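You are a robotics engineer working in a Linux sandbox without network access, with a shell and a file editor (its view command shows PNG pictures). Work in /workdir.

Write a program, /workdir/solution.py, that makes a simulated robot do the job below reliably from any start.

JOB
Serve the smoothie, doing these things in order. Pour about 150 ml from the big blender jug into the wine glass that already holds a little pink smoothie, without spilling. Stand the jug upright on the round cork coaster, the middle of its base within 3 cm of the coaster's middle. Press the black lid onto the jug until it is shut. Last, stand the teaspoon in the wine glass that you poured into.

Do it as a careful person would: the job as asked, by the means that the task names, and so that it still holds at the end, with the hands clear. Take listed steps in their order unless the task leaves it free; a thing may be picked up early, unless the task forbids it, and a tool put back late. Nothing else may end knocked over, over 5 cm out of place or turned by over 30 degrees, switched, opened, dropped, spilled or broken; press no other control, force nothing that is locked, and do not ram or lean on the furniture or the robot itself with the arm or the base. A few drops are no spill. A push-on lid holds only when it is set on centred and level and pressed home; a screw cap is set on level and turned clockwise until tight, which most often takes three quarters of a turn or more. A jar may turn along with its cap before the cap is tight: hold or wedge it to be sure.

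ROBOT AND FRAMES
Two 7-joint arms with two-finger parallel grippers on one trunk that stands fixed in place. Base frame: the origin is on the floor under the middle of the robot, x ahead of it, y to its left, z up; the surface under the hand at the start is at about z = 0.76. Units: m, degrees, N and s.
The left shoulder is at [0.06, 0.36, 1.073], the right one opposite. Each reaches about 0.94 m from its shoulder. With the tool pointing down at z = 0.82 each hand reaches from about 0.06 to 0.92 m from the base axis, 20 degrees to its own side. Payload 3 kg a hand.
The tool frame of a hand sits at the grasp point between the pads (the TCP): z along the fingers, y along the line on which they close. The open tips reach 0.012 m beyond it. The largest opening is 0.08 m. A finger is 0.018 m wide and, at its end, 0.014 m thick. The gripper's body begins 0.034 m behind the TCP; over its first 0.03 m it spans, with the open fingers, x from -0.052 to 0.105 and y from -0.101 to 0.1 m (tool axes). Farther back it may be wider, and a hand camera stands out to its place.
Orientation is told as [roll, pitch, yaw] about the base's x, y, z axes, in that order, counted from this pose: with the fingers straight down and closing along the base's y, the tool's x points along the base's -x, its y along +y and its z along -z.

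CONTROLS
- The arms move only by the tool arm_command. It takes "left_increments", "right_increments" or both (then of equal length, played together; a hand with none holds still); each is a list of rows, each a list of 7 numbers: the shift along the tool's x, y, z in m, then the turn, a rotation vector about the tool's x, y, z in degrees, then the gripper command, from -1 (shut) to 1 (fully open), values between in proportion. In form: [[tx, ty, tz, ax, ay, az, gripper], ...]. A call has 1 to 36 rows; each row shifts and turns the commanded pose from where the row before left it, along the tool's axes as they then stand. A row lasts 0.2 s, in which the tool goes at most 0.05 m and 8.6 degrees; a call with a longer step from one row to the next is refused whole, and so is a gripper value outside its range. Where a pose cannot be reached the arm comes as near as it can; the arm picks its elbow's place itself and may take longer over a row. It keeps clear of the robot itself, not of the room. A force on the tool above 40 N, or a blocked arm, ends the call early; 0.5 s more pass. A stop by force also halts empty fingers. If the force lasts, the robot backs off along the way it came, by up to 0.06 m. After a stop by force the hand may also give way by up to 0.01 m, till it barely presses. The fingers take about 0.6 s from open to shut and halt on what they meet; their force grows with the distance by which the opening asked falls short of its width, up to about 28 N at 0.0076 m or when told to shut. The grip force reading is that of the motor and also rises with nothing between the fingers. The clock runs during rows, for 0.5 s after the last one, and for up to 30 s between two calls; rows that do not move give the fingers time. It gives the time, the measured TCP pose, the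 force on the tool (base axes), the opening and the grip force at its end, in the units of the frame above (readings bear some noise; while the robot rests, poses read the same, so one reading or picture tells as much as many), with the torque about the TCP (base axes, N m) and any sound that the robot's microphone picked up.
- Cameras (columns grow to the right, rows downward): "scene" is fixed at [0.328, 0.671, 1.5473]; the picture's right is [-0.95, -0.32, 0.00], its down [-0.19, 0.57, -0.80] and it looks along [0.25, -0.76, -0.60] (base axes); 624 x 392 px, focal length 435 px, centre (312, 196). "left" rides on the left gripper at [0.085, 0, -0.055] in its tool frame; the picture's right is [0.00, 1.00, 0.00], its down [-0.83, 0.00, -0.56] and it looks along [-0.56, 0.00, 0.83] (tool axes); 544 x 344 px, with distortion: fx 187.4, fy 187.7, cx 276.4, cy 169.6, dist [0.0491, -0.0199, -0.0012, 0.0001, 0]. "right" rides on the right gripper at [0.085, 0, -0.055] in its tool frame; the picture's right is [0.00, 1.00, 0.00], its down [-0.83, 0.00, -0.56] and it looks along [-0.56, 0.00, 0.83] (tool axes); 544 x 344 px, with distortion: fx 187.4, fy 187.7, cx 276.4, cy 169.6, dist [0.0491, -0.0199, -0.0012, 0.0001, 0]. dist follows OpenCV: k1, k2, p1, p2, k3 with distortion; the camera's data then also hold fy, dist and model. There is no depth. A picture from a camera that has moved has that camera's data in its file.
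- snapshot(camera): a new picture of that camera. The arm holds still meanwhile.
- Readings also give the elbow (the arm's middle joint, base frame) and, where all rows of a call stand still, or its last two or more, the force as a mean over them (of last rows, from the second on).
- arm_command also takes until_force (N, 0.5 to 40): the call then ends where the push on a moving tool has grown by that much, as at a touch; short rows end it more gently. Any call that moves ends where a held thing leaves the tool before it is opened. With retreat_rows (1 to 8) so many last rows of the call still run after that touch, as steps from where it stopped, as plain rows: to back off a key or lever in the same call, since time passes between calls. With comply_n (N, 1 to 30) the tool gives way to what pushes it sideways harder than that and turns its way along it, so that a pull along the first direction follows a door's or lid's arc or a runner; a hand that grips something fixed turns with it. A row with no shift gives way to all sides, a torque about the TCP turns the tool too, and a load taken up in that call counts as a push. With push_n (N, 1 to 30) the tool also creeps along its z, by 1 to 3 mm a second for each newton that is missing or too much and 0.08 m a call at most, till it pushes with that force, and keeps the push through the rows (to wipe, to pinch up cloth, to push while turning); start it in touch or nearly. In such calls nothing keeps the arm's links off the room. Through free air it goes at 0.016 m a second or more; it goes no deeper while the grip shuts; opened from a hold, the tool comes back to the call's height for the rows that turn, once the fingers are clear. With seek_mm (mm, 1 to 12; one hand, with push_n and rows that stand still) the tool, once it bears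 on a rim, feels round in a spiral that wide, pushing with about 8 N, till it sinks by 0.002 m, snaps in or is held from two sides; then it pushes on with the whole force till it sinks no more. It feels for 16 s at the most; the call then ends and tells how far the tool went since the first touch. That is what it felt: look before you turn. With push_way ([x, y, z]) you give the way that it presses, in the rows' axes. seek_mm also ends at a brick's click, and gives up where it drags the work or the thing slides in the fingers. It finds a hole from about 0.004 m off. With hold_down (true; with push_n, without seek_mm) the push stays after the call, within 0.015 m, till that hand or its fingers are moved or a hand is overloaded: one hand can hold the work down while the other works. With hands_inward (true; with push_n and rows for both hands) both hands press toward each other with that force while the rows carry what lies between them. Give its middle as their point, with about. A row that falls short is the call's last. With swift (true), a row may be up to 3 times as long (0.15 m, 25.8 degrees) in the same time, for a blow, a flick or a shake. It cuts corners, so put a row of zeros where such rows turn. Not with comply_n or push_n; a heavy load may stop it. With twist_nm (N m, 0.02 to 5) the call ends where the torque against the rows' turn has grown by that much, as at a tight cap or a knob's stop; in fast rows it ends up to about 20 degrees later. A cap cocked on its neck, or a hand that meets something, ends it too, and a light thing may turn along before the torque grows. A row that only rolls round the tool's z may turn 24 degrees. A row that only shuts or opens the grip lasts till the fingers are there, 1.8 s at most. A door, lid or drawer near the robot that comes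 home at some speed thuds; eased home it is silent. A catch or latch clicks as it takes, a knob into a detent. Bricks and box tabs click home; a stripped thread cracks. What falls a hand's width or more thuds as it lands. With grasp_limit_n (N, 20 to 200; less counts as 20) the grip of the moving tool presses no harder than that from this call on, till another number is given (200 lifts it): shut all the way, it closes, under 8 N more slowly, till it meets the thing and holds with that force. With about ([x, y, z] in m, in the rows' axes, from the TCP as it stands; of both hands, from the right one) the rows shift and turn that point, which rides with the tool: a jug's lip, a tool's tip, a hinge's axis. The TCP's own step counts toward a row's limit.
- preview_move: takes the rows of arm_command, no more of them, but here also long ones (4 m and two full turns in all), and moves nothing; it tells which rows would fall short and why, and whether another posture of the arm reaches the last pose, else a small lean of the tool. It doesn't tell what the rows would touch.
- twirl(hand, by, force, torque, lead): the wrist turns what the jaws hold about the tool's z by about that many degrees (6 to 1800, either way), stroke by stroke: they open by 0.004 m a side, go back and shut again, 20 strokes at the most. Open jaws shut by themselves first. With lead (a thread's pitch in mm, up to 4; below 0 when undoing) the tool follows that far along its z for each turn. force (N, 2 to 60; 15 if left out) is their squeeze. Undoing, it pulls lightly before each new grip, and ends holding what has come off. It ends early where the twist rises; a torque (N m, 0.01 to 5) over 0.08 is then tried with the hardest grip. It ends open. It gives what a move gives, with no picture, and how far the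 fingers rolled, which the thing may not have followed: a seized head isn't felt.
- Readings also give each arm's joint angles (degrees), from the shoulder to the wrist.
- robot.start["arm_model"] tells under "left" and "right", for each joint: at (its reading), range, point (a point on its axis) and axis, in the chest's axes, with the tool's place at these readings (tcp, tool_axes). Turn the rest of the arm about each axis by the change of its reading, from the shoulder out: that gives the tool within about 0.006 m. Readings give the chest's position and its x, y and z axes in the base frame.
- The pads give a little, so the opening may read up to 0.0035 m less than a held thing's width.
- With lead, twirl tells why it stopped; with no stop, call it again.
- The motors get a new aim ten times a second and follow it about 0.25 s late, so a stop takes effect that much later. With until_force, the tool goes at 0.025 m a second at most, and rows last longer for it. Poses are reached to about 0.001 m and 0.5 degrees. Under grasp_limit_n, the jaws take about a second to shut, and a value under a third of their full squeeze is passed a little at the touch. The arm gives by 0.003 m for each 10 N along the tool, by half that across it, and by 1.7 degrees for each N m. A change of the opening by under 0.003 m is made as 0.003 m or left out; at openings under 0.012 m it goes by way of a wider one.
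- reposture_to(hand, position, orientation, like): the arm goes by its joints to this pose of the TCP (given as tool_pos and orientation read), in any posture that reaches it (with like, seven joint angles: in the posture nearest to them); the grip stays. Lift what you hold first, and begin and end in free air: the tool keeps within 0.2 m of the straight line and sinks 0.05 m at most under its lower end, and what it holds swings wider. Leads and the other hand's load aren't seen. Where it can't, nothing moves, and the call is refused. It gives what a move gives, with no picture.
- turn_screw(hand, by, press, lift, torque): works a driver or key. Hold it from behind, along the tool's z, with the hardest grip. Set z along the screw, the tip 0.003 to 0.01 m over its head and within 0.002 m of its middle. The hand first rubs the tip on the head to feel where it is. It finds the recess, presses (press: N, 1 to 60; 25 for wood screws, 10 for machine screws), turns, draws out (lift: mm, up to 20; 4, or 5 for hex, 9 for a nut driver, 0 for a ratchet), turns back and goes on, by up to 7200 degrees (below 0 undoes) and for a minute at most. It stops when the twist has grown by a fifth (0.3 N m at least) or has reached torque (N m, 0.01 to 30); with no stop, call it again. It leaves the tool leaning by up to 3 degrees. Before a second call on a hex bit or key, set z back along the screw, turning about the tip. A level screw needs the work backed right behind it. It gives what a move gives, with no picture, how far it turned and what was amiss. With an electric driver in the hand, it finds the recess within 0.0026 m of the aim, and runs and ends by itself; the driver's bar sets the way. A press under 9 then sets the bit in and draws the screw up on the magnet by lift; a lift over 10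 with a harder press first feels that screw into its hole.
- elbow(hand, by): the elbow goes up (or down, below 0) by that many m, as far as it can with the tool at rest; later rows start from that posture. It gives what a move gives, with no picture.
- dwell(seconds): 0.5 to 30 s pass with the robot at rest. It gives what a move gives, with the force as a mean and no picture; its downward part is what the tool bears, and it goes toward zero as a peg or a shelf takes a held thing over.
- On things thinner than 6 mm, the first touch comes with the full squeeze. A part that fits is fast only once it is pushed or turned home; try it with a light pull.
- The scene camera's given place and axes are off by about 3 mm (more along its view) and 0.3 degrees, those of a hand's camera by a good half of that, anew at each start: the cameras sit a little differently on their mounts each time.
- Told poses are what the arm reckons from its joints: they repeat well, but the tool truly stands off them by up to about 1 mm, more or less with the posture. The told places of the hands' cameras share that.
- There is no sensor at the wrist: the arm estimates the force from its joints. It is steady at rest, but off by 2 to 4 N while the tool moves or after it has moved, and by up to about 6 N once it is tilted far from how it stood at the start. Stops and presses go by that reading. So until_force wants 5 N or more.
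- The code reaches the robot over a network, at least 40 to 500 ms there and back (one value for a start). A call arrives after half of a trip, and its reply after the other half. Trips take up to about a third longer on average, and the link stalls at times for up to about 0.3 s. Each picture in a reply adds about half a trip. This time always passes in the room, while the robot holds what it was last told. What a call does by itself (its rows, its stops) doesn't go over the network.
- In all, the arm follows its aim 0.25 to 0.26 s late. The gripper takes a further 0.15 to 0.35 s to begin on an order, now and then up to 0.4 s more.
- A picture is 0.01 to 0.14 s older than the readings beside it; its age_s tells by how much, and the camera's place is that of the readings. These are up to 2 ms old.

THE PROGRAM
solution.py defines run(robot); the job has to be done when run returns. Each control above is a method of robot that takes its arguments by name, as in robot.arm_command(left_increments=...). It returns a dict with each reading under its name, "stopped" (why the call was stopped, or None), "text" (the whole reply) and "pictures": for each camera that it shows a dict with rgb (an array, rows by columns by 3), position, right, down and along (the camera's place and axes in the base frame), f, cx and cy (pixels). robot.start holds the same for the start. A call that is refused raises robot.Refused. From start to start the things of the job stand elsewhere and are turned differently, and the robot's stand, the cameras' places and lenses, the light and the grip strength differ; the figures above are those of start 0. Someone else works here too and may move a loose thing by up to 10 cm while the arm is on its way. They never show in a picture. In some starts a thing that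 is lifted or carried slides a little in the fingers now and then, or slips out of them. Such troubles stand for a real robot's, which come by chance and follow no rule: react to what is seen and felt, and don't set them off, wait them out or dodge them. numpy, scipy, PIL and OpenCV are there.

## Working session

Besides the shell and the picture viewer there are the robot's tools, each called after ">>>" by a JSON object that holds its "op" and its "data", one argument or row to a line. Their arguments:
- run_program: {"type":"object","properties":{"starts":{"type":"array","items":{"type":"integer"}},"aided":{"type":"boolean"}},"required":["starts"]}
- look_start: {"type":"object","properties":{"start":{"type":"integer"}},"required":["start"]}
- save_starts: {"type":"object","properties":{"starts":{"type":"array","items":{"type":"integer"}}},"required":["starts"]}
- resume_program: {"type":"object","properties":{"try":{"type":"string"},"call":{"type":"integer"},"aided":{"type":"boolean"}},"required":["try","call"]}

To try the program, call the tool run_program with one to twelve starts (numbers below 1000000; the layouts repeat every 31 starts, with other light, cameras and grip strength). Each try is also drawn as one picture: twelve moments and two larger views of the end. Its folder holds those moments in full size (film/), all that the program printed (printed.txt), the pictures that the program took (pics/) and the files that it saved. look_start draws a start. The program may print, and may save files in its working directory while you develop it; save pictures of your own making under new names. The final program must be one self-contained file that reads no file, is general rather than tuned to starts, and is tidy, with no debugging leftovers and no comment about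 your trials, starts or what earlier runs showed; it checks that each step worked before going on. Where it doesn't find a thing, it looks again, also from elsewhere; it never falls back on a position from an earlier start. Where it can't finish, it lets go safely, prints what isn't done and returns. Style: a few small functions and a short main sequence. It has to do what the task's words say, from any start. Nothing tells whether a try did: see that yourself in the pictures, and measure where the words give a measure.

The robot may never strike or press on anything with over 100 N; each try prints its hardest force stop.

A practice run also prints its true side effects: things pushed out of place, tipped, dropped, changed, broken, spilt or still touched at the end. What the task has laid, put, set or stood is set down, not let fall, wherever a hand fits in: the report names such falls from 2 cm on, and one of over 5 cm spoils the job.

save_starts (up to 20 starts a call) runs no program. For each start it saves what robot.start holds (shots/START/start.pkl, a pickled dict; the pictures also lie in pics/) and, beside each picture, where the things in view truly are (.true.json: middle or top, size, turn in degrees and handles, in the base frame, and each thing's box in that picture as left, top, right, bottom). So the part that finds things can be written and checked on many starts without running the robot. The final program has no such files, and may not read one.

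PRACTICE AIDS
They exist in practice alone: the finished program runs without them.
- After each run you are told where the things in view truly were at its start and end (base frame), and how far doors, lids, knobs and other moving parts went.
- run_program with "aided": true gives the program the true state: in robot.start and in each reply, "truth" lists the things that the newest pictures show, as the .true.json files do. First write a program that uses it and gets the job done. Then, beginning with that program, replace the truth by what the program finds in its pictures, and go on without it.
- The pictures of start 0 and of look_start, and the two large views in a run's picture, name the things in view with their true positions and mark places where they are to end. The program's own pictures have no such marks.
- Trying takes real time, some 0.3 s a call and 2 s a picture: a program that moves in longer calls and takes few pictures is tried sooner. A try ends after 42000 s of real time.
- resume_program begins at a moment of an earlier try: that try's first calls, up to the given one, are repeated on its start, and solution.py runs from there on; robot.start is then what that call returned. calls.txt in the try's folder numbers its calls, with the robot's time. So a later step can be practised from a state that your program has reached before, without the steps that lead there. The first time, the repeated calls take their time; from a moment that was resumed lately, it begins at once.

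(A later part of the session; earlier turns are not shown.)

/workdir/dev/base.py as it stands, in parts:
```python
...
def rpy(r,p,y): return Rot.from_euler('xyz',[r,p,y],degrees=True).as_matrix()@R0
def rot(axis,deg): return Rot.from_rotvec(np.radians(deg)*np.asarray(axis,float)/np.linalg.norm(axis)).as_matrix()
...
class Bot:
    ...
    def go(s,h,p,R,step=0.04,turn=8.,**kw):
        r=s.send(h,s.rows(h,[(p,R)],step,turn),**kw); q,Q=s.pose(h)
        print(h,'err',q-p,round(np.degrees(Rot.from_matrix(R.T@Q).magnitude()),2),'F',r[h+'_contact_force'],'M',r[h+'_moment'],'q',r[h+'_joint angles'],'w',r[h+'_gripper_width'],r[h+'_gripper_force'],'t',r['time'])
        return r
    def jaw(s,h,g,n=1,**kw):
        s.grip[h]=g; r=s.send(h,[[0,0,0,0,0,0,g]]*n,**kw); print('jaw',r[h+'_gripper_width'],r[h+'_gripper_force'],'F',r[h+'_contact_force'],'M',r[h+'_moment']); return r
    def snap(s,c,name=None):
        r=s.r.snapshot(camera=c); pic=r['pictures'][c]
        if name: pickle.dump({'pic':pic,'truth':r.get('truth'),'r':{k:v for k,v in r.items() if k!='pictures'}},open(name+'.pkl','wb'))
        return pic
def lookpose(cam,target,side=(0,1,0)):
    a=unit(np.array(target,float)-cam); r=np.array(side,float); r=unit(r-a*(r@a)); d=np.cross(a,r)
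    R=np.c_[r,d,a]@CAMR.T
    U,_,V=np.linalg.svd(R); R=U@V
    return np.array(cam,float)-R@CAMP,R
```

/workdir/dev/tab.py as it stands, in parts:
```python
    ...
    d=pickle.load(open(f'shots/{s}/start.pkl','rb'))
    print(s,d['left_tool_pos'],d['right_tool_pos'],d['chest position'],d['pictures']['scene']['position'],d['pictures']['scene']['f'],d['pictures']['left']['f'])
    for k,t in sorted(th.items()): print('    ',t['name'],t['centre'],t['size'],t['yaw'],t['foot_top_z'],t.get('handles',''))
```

View /workdir/v/a.png

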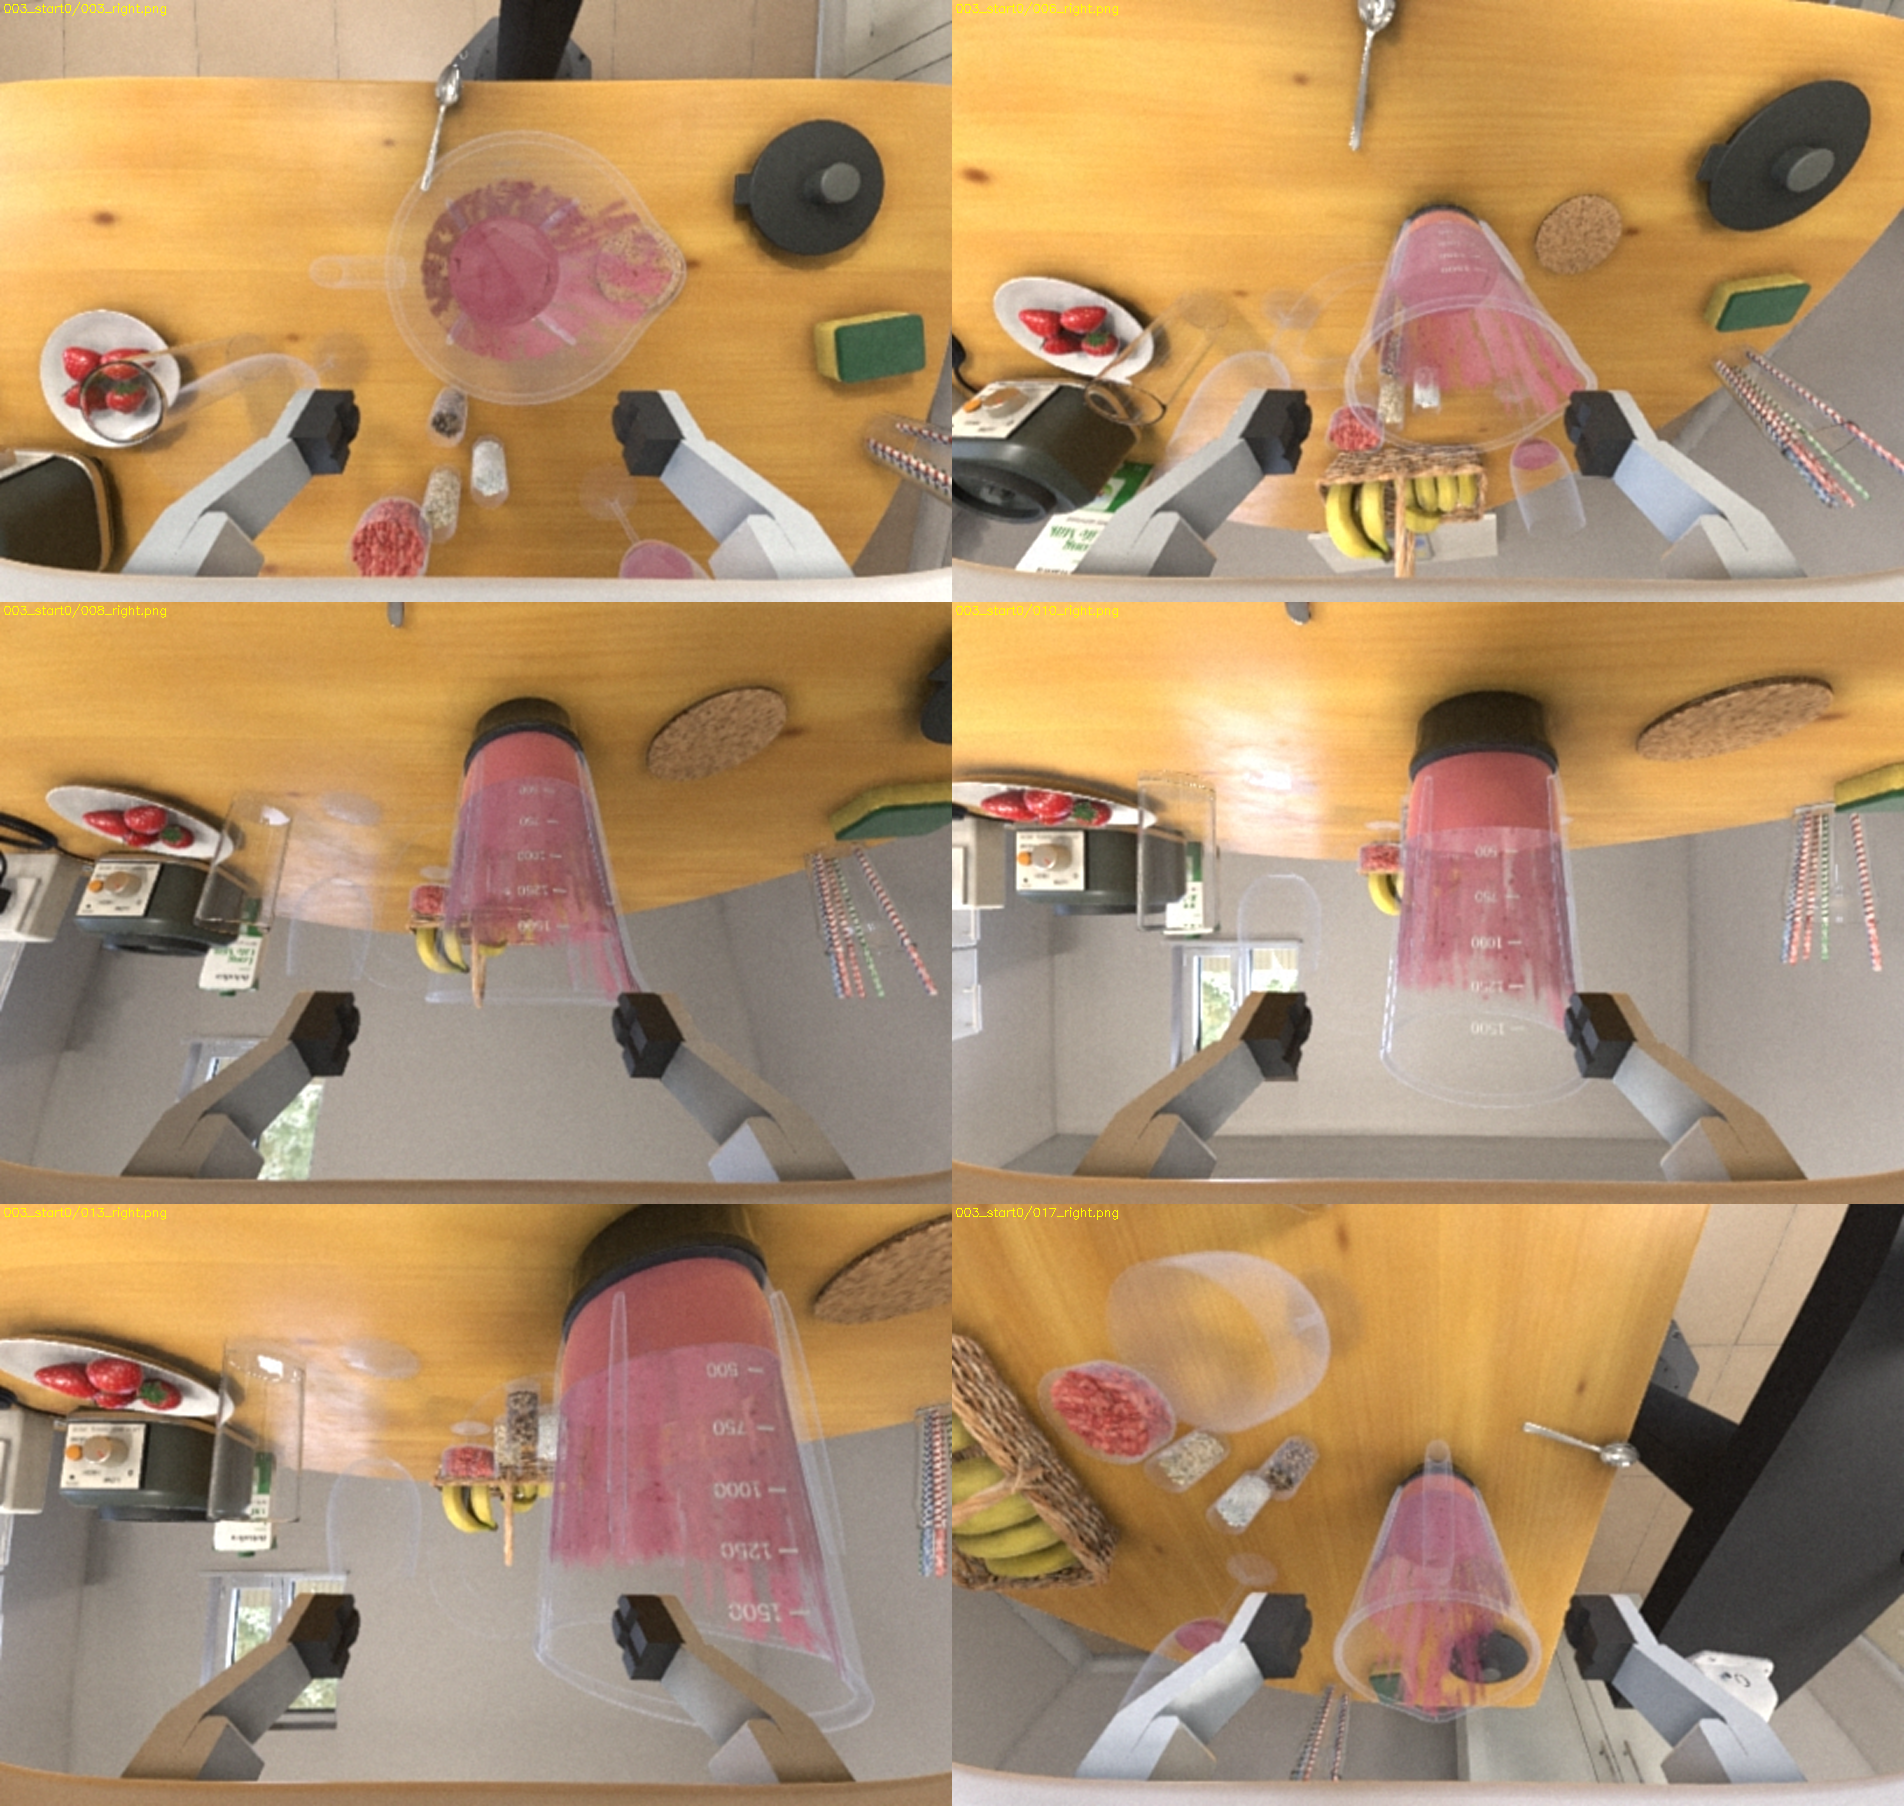

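View /workdir/v/b.png

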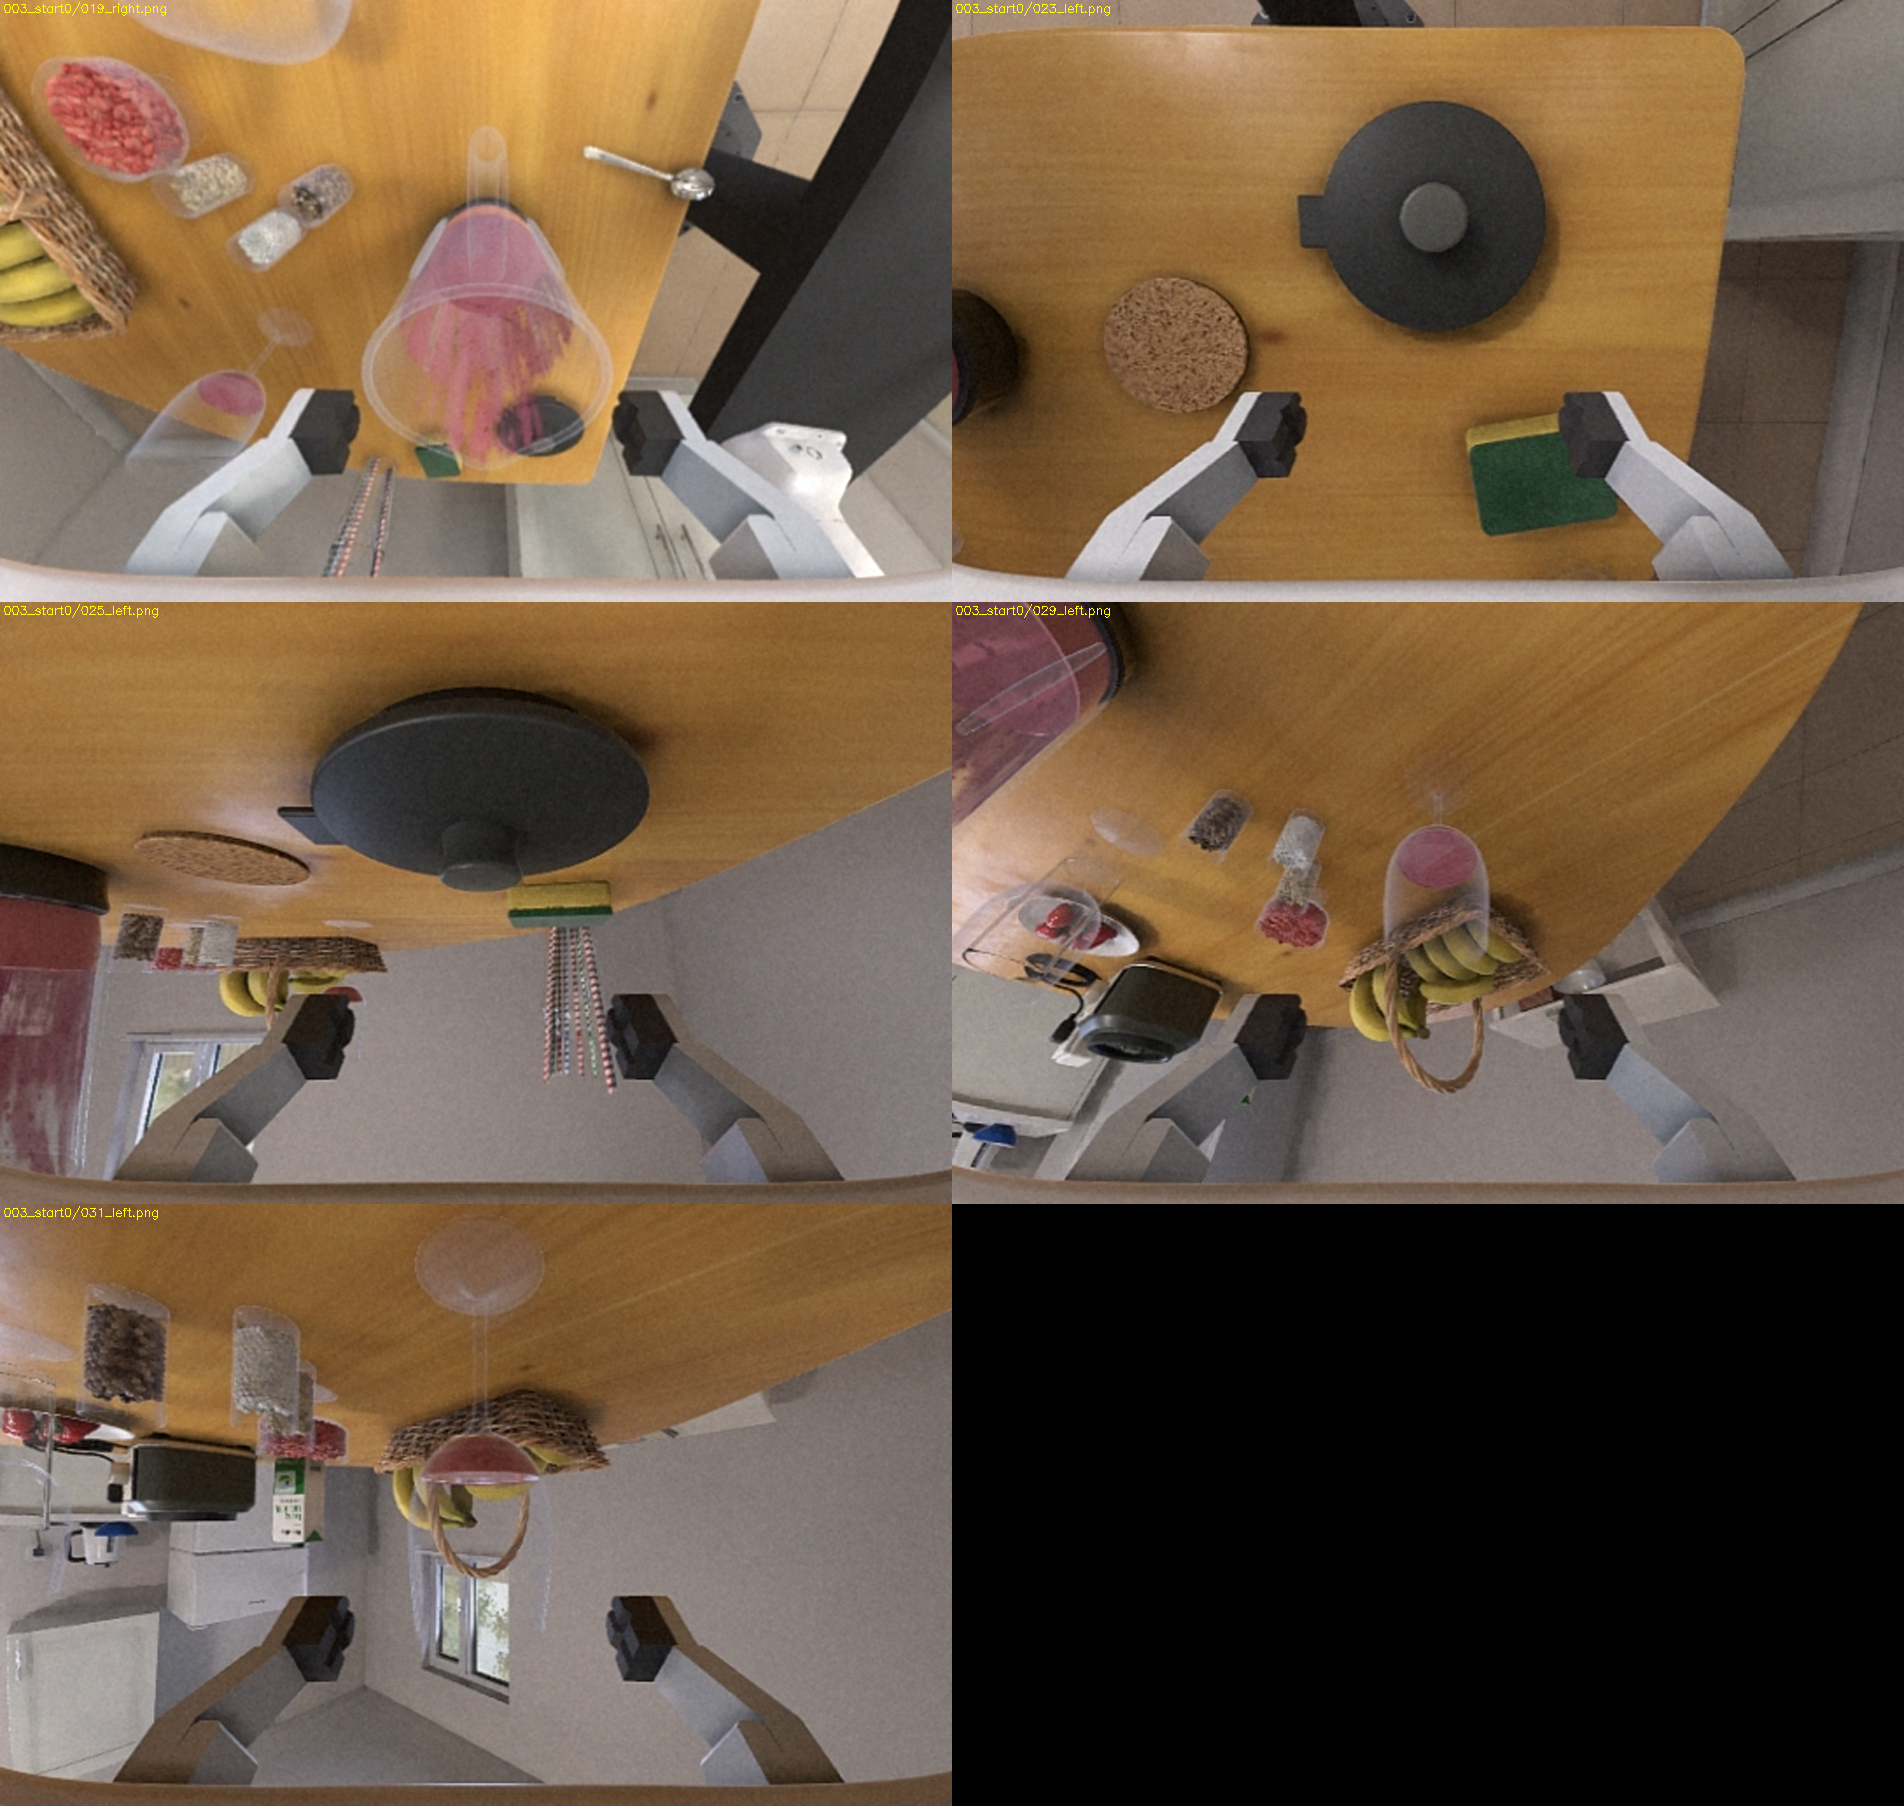

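```bash
cd /workdir; cat > dev/cam.py <<'E'
import numpy as np, cv2, pickle, json
np.set_printoptions(precision=4, suppress=True, linewidth=200)
def project(pic,P):
    P=np.asarray(P,float)-pic['position']
    z=P@pic['along']; x=P@pic['right']/z; y=P@pic['down']/z
    if 'dist' in pic:
        k1,k2,p1,p2,k3=pic['dist']; r2=x*x+y*y; k=1+r2*(k1+r2*(k2+r2*k3))
        x,y=x*k+2*p1*x*y+p2*(r2+2*x*x), y*k+p1*(r2+2*y*y)+2*p2*x*y
    return np.stack([pic['f']*x+pic['cx'],pic.get('fy',pic['f'])*y+pic['cy']],-1)
def rect(pic,o,u,v,ur,vr,res=0.0004,grid=0.01,gain=1.0,off=0.):
    us=np.arange(ur[0],ur[1],res); vs=np.arange(vr[1],vr[0],-res)
    P=np.array(o)+us[None,:,None]*np.array(u)+vs[:,None,None]*np.array(v)
    uv=project(pic,P).astype(np.float32)+off
    im=cv2.remap(pic['rgb'][...,::-1].copy(),uv[...,0],uv[...,1],cv2.INTER_CUBIC)
    if gain!=1:
        f=im.astype(np.float32); im=np.clip(f+gain*(f-cv2.GaussianBlur(f,(0,0),12)),0,255).astype(np.uint8)
    if grid:
        for a in np.arange(np.ceil(ur[0]/grid),ur[1]/grid)*grid:
            for b in np.arange(np.ceil(vr[0]/grid),vr[1]/grid)*grid:
                cv2.circle(im,(int(round((a-ur[0])/res)),int(round((vr[1]-b)/res))),1,(0,255,0),-1)
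            if round(a/grid)%2==0: cv2.putText(im,'%d'%round(a*1000),(int((a-ur[0])/res)-10,12),0,0.35,(0,0,0),1)
        for b in np.arange(np.ceil(vr[0]/grid),vr[1]/grid)*grid:
            if round(b/grid)%2==0: cv2.putText(im,'%d'%round(b*1000),(0,int((vr[1]-b)/res)+4),0,0.35,(0,0,0),1)
    return im
def load(f): return pickle.load(open(f,'rb'))['pic']
def loadpng(f):
    p=json.load(open(f[:-4]+'.json')); p={k:(np.array(v) if isinstance(v,list) else v) for k,v in p.items()}; p['rgb']=cv2.imread(f)[...,::-1].copy(); return p
def tile(ims,cols):
    h=max(i.shape[0] for i in ims); w=max(i.shape[1] for i in ims); rows=(len(ims)+cols-1)//cols
    M=np.zeros((rows*h,cols*w,3),np.uint8)
    for k,i in enumerate(ims):
        r,c=divmod(k,cols); M[r*h:r*h+i.shape[0],c*w:c*w+i.shape[1]]=i if i.ndim==3 else i[...,None]
    return M
E
cat > /tmp/a.py <<'E'
import sys; sys.path.insert(0,'dev')
from cam import *
d='runs/003_start0/'
J=[0.57,-0.131,0]
ims=[rect(load(d+'top.pkl'),[0.57,-0.131,0.985],[0,1,0],[-1,0,0],(-.12,.12),(-.12,.12),gain=2),
 rect(load(d+'htop2.pkl'),[0.57,-0.131,0.985],[0,1,0],[-1,0,0],(-.12,.12),(-.12,.12),gain=2),
 rect(load(d+'side2.pkl'),[0.57,-0.131,0.76],[0,1,0],[0,0,1],(-.12,.12),(-.0,.24),gain=3),
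 rect(load(d+'obl.pkl'),[0.57,-0.131,0.76],[0,1,0],[0,0,1],(-.12,.12),(-.0,.24),gain=3),
 rect(load(d+'handle.pkl'),[0.57,-0.131,0.76],[0,1,0],[0,0,1],(-.12,.12),(-.0,.24),gain=3),
 rect(pickle.load(open('shots/12/start.pkl','rb'))['pictures']['scene'],[0.482,-0.126,0.76],[0,1,0],[0,0,1],(-.12,.12),(-.0,.24),gain=2),
 ]
cv2.imwrite('v/a.png',tile(ims,3))
E
python3 /tmp/a.py
```

```text
(no output)
```

View /workdir/v/a.png

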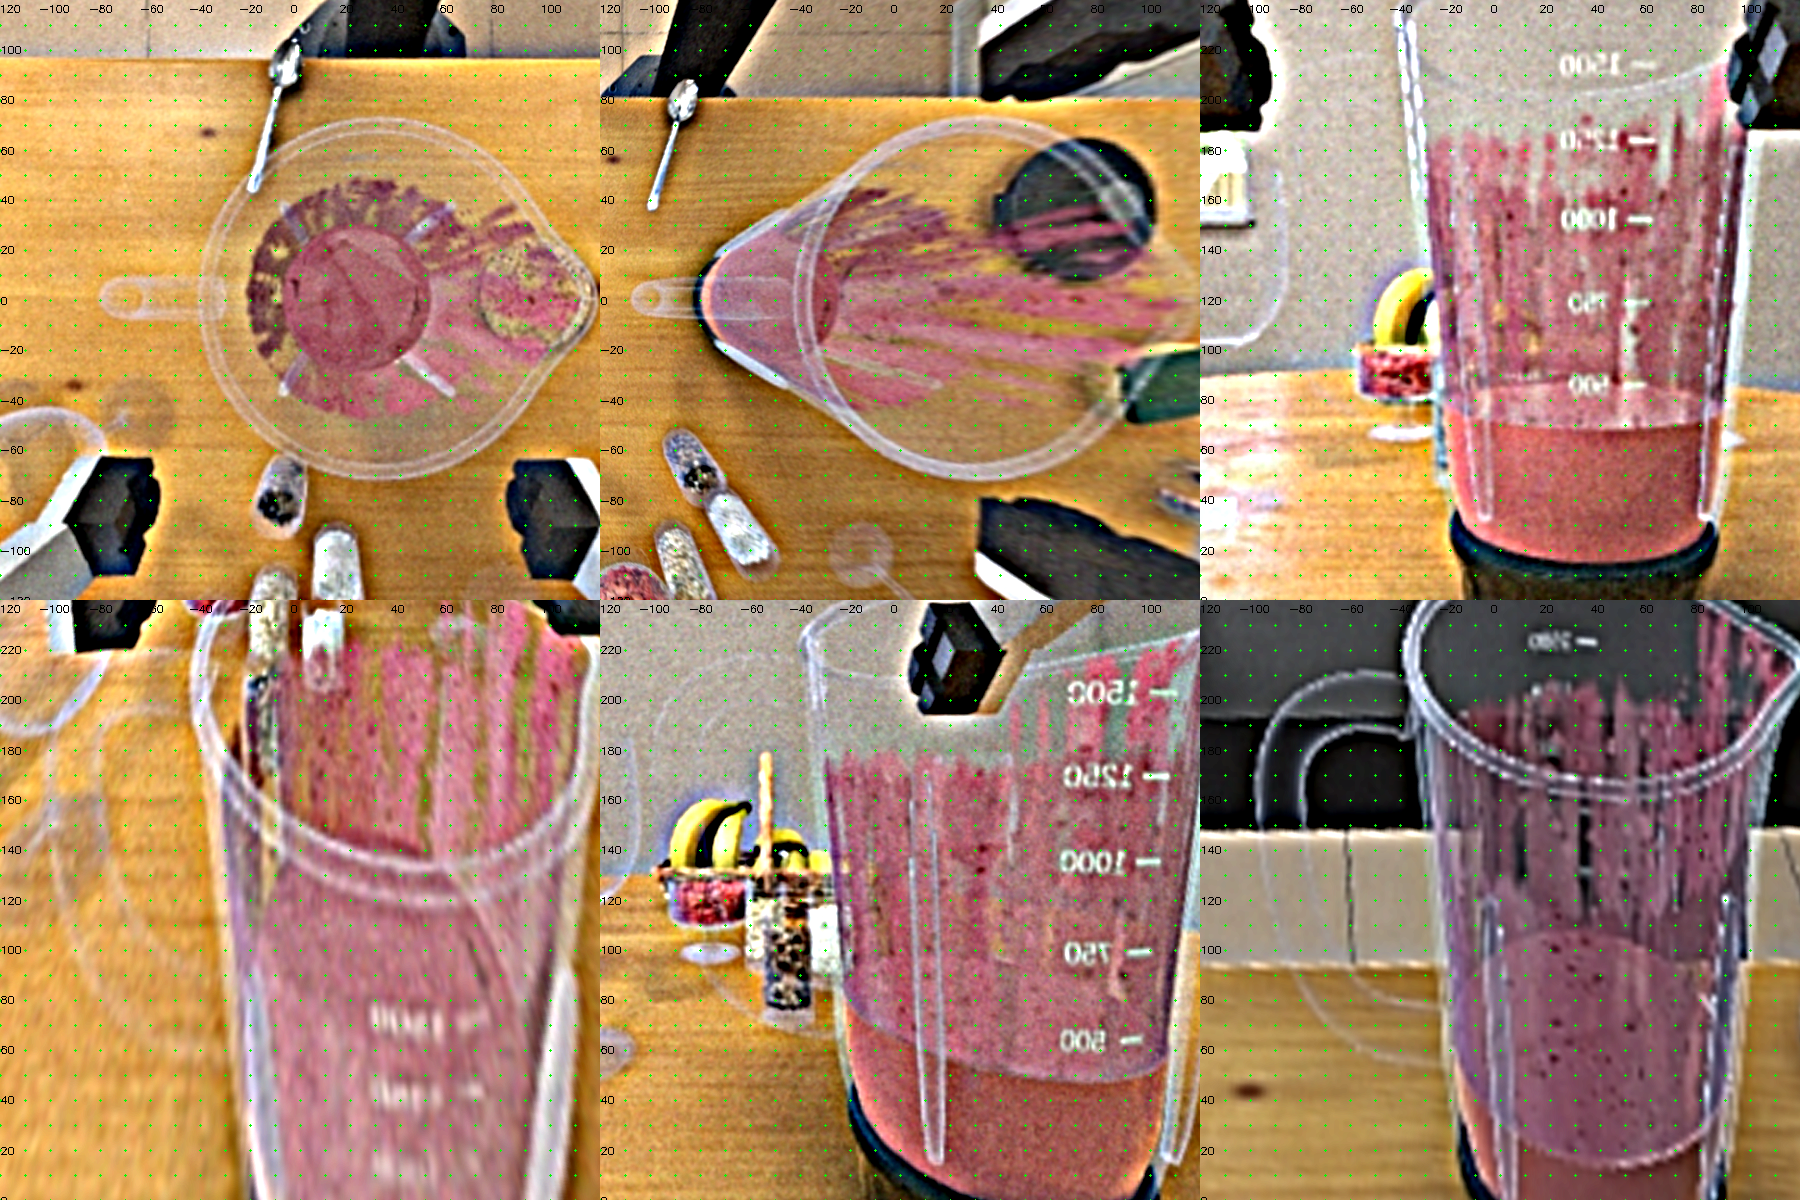

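```bash
cd /workdir; cat > dev/e2.py <<'E'
def tr(b,cam='left',name='blender jug'):
    r=b.r.snapshot(camera=cam)
    t=[t for t in r['truth'] if t['name']==name]
    print('TRUTH',t); return t
def grasp_R(alpha,cam_up=True):
    a=np.radians(alpha); z=np.array([0,np.sin(a),-np.cos(a)]); x=np.array([0,np.cos(a),np.sin(a)])*(1 if cam_up else -1)
    return np.c_[x,np.cross(z,x),z]
def run(robot):
    b=Bot(robot)
    t=[t for t in robot.start['truth'] if t['name']=='blender jug'][0]
    A=np.array(t['centre'])+[0,0.031,0]; A[2]=0.76
    b.go('left',[0.45,0.35,1.1],rpy(0,0,-70))
    for alpha,r,h in ((0,0.105,0.196),(35,0.112,0.185),(75,0.118,0.155)):
        print('==== alpha',alpha)
        R=grasp_R(alpha); p=A+[0,-r,h]
        b.go('right',p-R[:,2]*0.08+[0,0,0.05],R)
        b.go('right',p-R[:,2]*0.04,R)
        b.go('right',p,R,step=0.01,until_force=10)
        r0=robot.dwell(seconds=1); print(r0['right_contact_force'],r0['right_moment'])
        b.jaw('right',-1,2)
        b.snap('right')
        tr(b)
        b.go('right',p+[0,0,0.03],R,step=0.005)
        r0=robot.dwell(seconds=2); print(r0['right_contact_force'],r0['right_moment'],r0['right_gripper_width'])
        tr(b); b.snap('right')
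        b.go('right',p,R,step=0.005)
        b.jaw('right',1,2)
        t=tr(b)[0]; A=np.array(t['centre'])+[0,0.031,0]; A[2]=0.76
        b.go('right',p-R[:,2]*0.08,R)
E
cat dev/base.py dev/e2.py > solution.py
```

```text
(no output)
```

>>> {"op": "run_program", "data": {
  "starts": [25],
  "aided": true
}}

```text
start 25: the program ran to its end; ended at 65 s after 46 calls; force stops 0; side effects: none; picture: runs/004_start25/film.png
truly, at the start (base frame, m): blender jug middle [0.54, 0.041, 0.873], turned 90.0 degrees; wine glass middle [0.847, 0.157, 0.86], turned 45.0 degrees; coaster middle [0.701, 0.109, 0.763], turned -169.0 degrees; teaspoon middle [0.515, -0.244, 0.767], turned 156.0 degrees
truly, at the end (base frame, m): blender jug middle [0.54, 0.006, 0.873], turned 92.0 degrees; wine glass middle [0.847, 0.157, 0.86], turned 45.0 degrees; coaster middle [0.701, 0.109, 0.763], turned -169.0 degrees; teaspoon middle [0.515, -0.244, 0.767], turned 156.0 degrees; wine glass middle [0.775, -0.245, 0.86], turned -90.0 degrees; shot glass of chia seeds middle [0.828, -0.108, 0.798], turned -90.0 degrees; tall glass middle [0.77, -0.345, 0.835], turned -90.0 degrees; blender lid middle [0.578, 0.292, 0.782], turned -90.0 degrees; shot glass of sesame seeds middle [0.891, -0.063, 0.798], turned -90.0 degrees; shot glass of hemp seeds middle [0.928, -0.117, 0.798], turned -90.0 degrees; sponge middle [0.755, 0.375, 0.776]; dish of goji berries middle [0.965, -0.17, 0.797], turned -90.0 degrees
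 84.2, 70.7, 64.6] w 0.0189 35.6 t 36.5
[0.3, 1.0, -9.0] [-0.11, 0.45, -0.05] 0.0189
TRUTH [{'name': 'blender jug', 'centre': [0.538, 0.016, 0.885], 'size': [0.205, 0.143, 0.225], 'yaw': 90.0, 'tilt': 10, 'foot_top_z': [0.756, 1.013], 'handles': [[0.538, -0.064, 0.942]]}]
right err [ 0.0029 -0.0059  0.0071] 1.44 F [0.4, -8.1, 6.1] M [0.37, 0.28, 0.05] q [-80.5, -40.8, 98.2, 127.5, 87.9, 70.8, 60.7] w 0.0189 36.1 t 41.4
jaw 0.0794 0.1 F [-0.1, 0.5, -2.1] M [0.26, 0.18, -0.09]
TRUTH [{'name': 'blender jug', 'centre': [0.539, 0.016, 0.873], 'size': [0.205, 0.143, 0.225], 'yaw': 91.0, 'tilt': 0, 'foot_top_z': [0.76, 0.985], 'handles': [[0.54, -0.072, 0.915]]}]
right err [-0.0028  0.0064 -0.0032] 0.75 F [0.2, 1.2, -0.7] M [0.15, 0.22, -0.1] q [-73.1, -37.6, 86.0, 129.3, 78.8, 73.3, 64.1] w 0.0794 0.0 t 45.4
==== alpha 75
right err [ 0.0005 -0.0002  0.0007] 0.37 F [0.6, -0.4, 0.1] M [0.4, 0.29, -0.2] q [-109.7, -26.7, 109.3, 134.1, 97.2, 97.2, 37.3] w 0.0794 0.2 t 47.2
right err [ 0.     -0.001  -0.0004] 0.43 F [-0.3, -0.2, -0.4] M [0.41, 0.39, -0.15] q [-113.6, -35.3, 119.3, 132.8, 106.8, 98.1, 33.8] w 0.0794 0.0 t 48.3
right err [-0.0003  0.0007 -0.0005] 0.25 F [0.8, -0.3, -0.6] M [0.12, 0.4, -0.03] q [-111.0, -36.5, 122.0, 131.4, 111.4, 94.8, 34.6] w 0.0794 0.1 t 50.6
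[0.7, -0.3, -0.7] [0.13, 0.39, -0.04]
jaw 0.0189 35.6 F [1.7, -0.9, -0.2] M [0.1, 0.42, 0.0]
TRUTH [{'name': 'blender jug', 'centre': [0.539, 0.016, 0.873], 'size': [0.205, 0.143, 0.225], 'yaw': 90.0, 'tilt': 0, 'foot_top_z': [0.76, 0.985], 'handles': [[0.539, -0.072, 0.915]]}]
right err [-0.0008  0.0016 -0.001 ] 0.66 F [-0.5, 3.2, -12.5] M [0.27, 0.28, -0.2] q [-107.7, -32.5, 118.3, 132.0, 108.2, 92.9, 37.3] w 0.0189 36.1 t 56.3
[-1.0, 2.1, -10.4] [0.21, 0.37, -0.29] 0.0185
TRUTH [{'name': 'blender jug', 'centre': [0.539, 0.007, 0.886], 'size': [0.205, 0.143, 0.225], 'yaw': 90.0, 'tilt': 11, 'foot_top_z': [0.755, 1.017], 'handles': [[0.539, -0.071, 0.945]]}]
right err [ 0.0024 -0.0048  0.0051] 1.26 F [0.7, -5.9, 1.8] M [0.69, 0.3, -0.1] q [-111.7, -36.6, 121.6, 131.4, 111.4, 96.5, 34.7] w 0.0189 35.9 t 61.2
jaw 0.0801 0.1 F [0.6, 0.8, -1.4] M [0.35, 0.32, -0.16]
TRUTH [{'name': 'blender jug', 'centre': [0.54, 0.006, 0.873], 'size': [0.205, 0.143, 0.225], 'yaw': 92.0, 'tilt': 0, 'foot_top_z': [0.76, 0.985], 'handles': [[0.543, -0.082, 0.915]]}]
right err [-0.0017  0.0028 -0.0036] 0.61 F [0.1, 0.1, -0.4] M [0.38, 0.4, -0.09] q [-114.5, -35.4, 115.5, 133.7, 102.8, 101.0, 32.9] w 0.0801 0.1 t 65.2
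```

```bash
cd /workdir; cut -c1-230 runs/004_start25/printed.txt | head -34; ls runs/004_start25/pics | grep png | tr '\n' ' '
```

```text
left err [0.     0.0006 0.0002] 0.28 F [0.6, 0.1, 2.5] M [0.06, 0.03, 0.1] q [11.9, -29.4, -9.4, 143.2, -5.0, 66.2, -64.5] w 0.0801 0.0 t 2.4
==== alpha 0
right err [ 0.0006 -0.0006  0.    ] 0.37 F [0.7, 0.4, 0.6] M [-0.01, -0.01, 0.01] q [-72.9, -53.7, 82.7, 106.1, 53.3, 86.0, 90.1] w 0.0801 0.0 t 7.2
right err [-0.0005  0.0006  0.0003] 0.32 F [0.6, 0.5, 0.6] M [-0.04, 0.09, 0.01] q [-73.8, -58.3, 90.0, 112.1, 59.9, 78.7, 87.1] w 0.0801 0.1 t 8.5
right err [-0.0003 -0.0009 -0.0006] 0.22 F [0.0, 0.3, 0.2] M [0.03, 0.05, 0.15] q [-74.8, -59.5, 94.1, 114.4, 63.3, 74.5, 85.6] w 0.0801 0.1 t 10.7
[0.0, 0.5, 0.1] [0.02, 0.05, 0.15]
jaw 0.0189 36.2 F [0.5, 0.1, 0.0] M [0.03, 0.07, 0.15]
TRUTH [{'name': 'blender jug', 'centre': [0.54, 0.041, 0.873], 'size': [0.205, 0.143, 0.225], 'yaw': 90.0, 'tilt': 0, 'foot_top_z': [0.76, 0.985], 'handles': [[0.54, -0.047, 0.915]]}]
right err [-0.0001  0.0006 -0.004 ] 0.68 F [0.1, 1.8, -11.8] M [-0.41, -0.01, -0.07] q [-74.3, -58.4, 91.7, 112.6, 60.2, 77.3, 87.0] w 0.0189 35.8 t 16.9
[-0.2, 1.6, -10.9] [-0.32, 0.01, -0.05] 0.0189
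TRUTH [{'name': 'blender jug', 'centre': [0.54, 0.026, 0.885], 'size': [0.205, 0.143, 0.225], 'yaw': 90.0, 'tilt': 11, 'foot_top_z': [0.755, 1.015], 'handles': [[0.54, -0.053, 0.943]]}]
right err [ 0.0012 -0.0031  0.0081] 1.12 F [1.4, -6.1, 5.3] M [0.08, 0.06, -0.07] q [-74.5, -59.1, 93.1, 114.6, 63.5, 74.8, 85.3] w 0.0189 35.9 t 21.8
jaw 0.0794 0.1 F [1.5, 0.8, 0.1] M [-0.08, 0.28, 0.06]
TRUTH [{'name': 'blender jug', 'centre': [0.538, 0.028, 0.873], 'size': [0.205, 0.143, 0.225], 'yaw': 90.0, 'tilt': 0, 'foot_top_z': [0.76, 0.985], 'handles': [[0.538, -0.06, 0.915]]}]
right err [-0.0022  0.0043 -0.0025] 0.62 F [-0.1, 0.2, -1.5] M [0.0, -0.01, 0.07] q [-72.8, -56.2, 86.9, 109.8, 56.4, 81.4, 89.0] w 0.0794 0.0 t 25.7
==== alpha 35
right err [ 0.0005  0.0011 -0.0006] 0.09 F [0.4, 0.3, -0.1] M [0.06, 0.29, -0.09] q [-70.0, -37.5, 78.5, 126.5, 75.0, 78.7, 67.9] w 0.0794 0.0 t 27.4
right err [ 0.0002 -0.0017 -0.0002] 0.21 F [-0.3, 0.2, -0.4] M [-0.03, 0.15, -0.06] q [-77.2, -39.6, 92.3, 128.5, 83.2, 72.5, 62.6] w 0.0794 0.1 t 28.6
right err [-0.0003  0.0005  0.0005] 0.27 F [-0.1, -1.0, 0.2] M [0.23, 0.11, -0.03] q [-80.0, -41.7, 99.0, 127.2, 87.6, 70.0, 62.1] w 0.0794 0.0 t 30.9
[-0.2, -1.0, 0.2] [0.23, 0.1, -0.03]
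jaw 0.0189 36.1 F [-0.2, -1.1, -0.1] M [0.21, 0.01, -0.12]
TRUTH [{'name': 'blender jug', 'centre': [0.538, 0.028, 0.873], 'size': [0.205, 0.143, 0.225], 'yaw': 90.0, 'tilt': 0, 'foot_top_z': [0.76, 0.985], 'handles': [[0.538, -0.06, 0.915]]}]
right err [-0.0005  0.0018 -0.0031] 0.63 F [0.9, 1.5, -10.7] M [-0.13, 0.49, -0.05] q [-77.1, -40.3, 95.1, 126.7, 84.2, 70.7, 64.6] w 0.0189 35.6 t 36.5
[0.3, 1.0, -9.0] [-0.11, 0.45, -0.05] 0.0189
TRUTH [{'name': 'blender jug', 'centre': [0.538, 0.016, 0.885], 'size': [0.205, 0.143, 0.225], 'yaw': 90.0, 'tilt': 10, 'foot_top_z': [0.756, 1.013], 'handles': [[0.538, -0.064, 0.942]]}]
right err [ 0.0029 -0.0059  0.0071] 1.44 F [0.4, -8.1, 6.1] M [0.37, 0.28, 0.05] q [-80.5, -40.8, 98.2, 127.5, 87.9, 70.8, 60.7] w 0.0189 36.1 t 41.4
jaw 0.0794 0.1 F [-0.1, 0.5, -2.1] M [0.26, 0.18, -0.09]
TRUTH [{'name': 'blender jug', 'centre': [0.539, 0.016, 0.873], 'size': [0.205, 0.143, 0.225], 'yaw': 91.0, 'tilt': 0, 'foot_top_z': [0.76, 0.985], 'handles': [[0.54, -0.072, 0.915]]}]
right err [-0.0028  0.0064 -0.0032] 0.75 F [0.2, 1.2, -0.7] M [0.15, 0.22, -0.1] q [-73.1, -37.6, 86.0, 129.3, 78.8, 73.3, 64.1] w 0.0794 0.0 t 45.4
==== alpha 75
right err [ 0.0005 -0.0002  0.0007] 0.37 F [0.6, -0.4, 0.1] M [0.4, 0.29, -0.2] q [-109.7, -26.7, 109.3, 134.1, 97.2, 97.2, 37.3] w 0.0794 0.2 t 47.2
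right err [ 0.     -0.001  -0.0004] 0.43 F [-0.3, -0.2, -0.4] M [0.41, 0.39, -0.15] q [-113.6, -35.3, 119.3, 132.8, 106.8, 98.1, 33.8] w 0.0794 0.0 t 48.3
right err [-0.0003  0.0007 -0.0005] 0.25 F [0.8, -0.3, -0.6] M [0.12, 0.4, -0.03] q [-111.0, -36.5, 122.0, 131.4, 111.4, 94.8, 34.6] w 0.0794 0.1 t 50.6
[0.7, -0.3, -0.7] [0.13, 0.39, -0.04]
000_left.png 000_right.png 000_scene.png 009_right.png 010_left.png 014_left.png 015_right.png 018_left.png 027_right.png 028_left.png 032_left.png 033_right.png 037_left.png 045_right.png 046_left.png 050_left.png 051_right.png 055_left.png 
```

View /workdir/runs/004_start25/film.png

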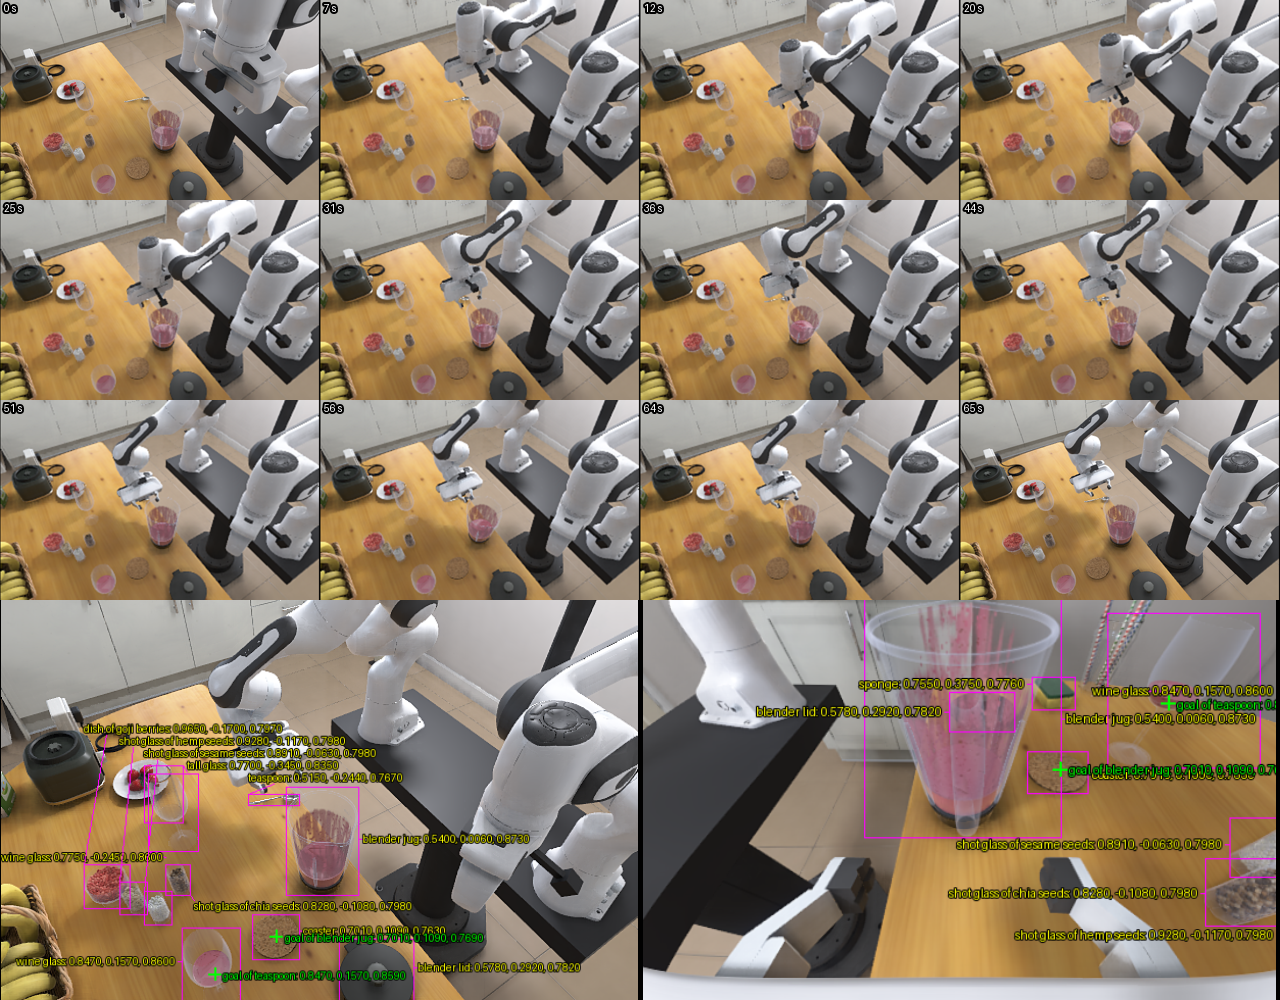

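```bash
cd /workdir; cat > dev/e3.py <<'E'
def tr(b,cam='left',name='blender jug'):
    r=b.r.snapshot(camera=cam)
    t=[t for t in r['truth'] if t['name']==name]
    print('TRUTH',[(x['centre'],x['yaw'],x['tilt'],x['foot_top_z'],x['handles']) for x in t]); return t
def side_R(beta,phi,dip=0):
    R=rpy(0,-90,0)
    R=rot([0,1,0],dip)@R
    R=R@rot([0,0,1],phi)
    return rot([0,0,1],beta)@R
def run(robot):
    b=Bot(robot)
    t=[t for t in robot.start['truth'] if t['name']=='blender jug'][0]
    A=np.array(t['centre'])+[0,0.031,0]; A[2]=0.76
    b.go('left',*lookpose(np.array([0.45,0.3,1.1]),A+[0,0,0.1],(1,0.4,0)))
    for beta,phi,r,h in ((20,0,0.119,0.145),(20,25,0.119,0.145),(20,40,0.119,0.145)):
        print('==== ',beta,phi)
        R=side_R(beta,phi); p=A+[0,-r,h]
        if phi==0: b.go('right',p-R[:,2]*0.08+[0,0,0.2],R)
        b.go('right',p-R[:,2]*0.06,R)
        b.jaw('right',0.5)
        b.go('right',p,R,step=0.01,until_force=10)
        r0=robot.dwell(seconds=1); print(r0['right_contact_force'],r0['right_moment'])
        b.snap('right')
        b.jaw('right',-1,2)
        tr(b)
        b.go('right',p+[0,0,0.04],R,step=0.005)
        r0=robot.dwell(seconds=2); print(r0['right_contact_force'],r0['right_moment'],r0['right_gripper_width'])
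        tr(b); b.snap('right')
        r0=robot.dwell(seconds=10); print(r0['right_contact_force'],r0['right_moment'],r0['right_gripper_width'])
        tr(b)
        b.go('right',p,R,step=0.005)
        b.jaw('right',0.5,2)
        t=tr(b)[0]; y=np.radians(t['yaw']); A=np.array(t['centre'])+0.031*np.array([np.cos(y),np.sin(y),0]); A[2]=0.76
        b.go('right',p-R[:,2]*0.06,R)
E
cat dev/base.py dev/e3.py > solution.py
```

```text
(no output)
```

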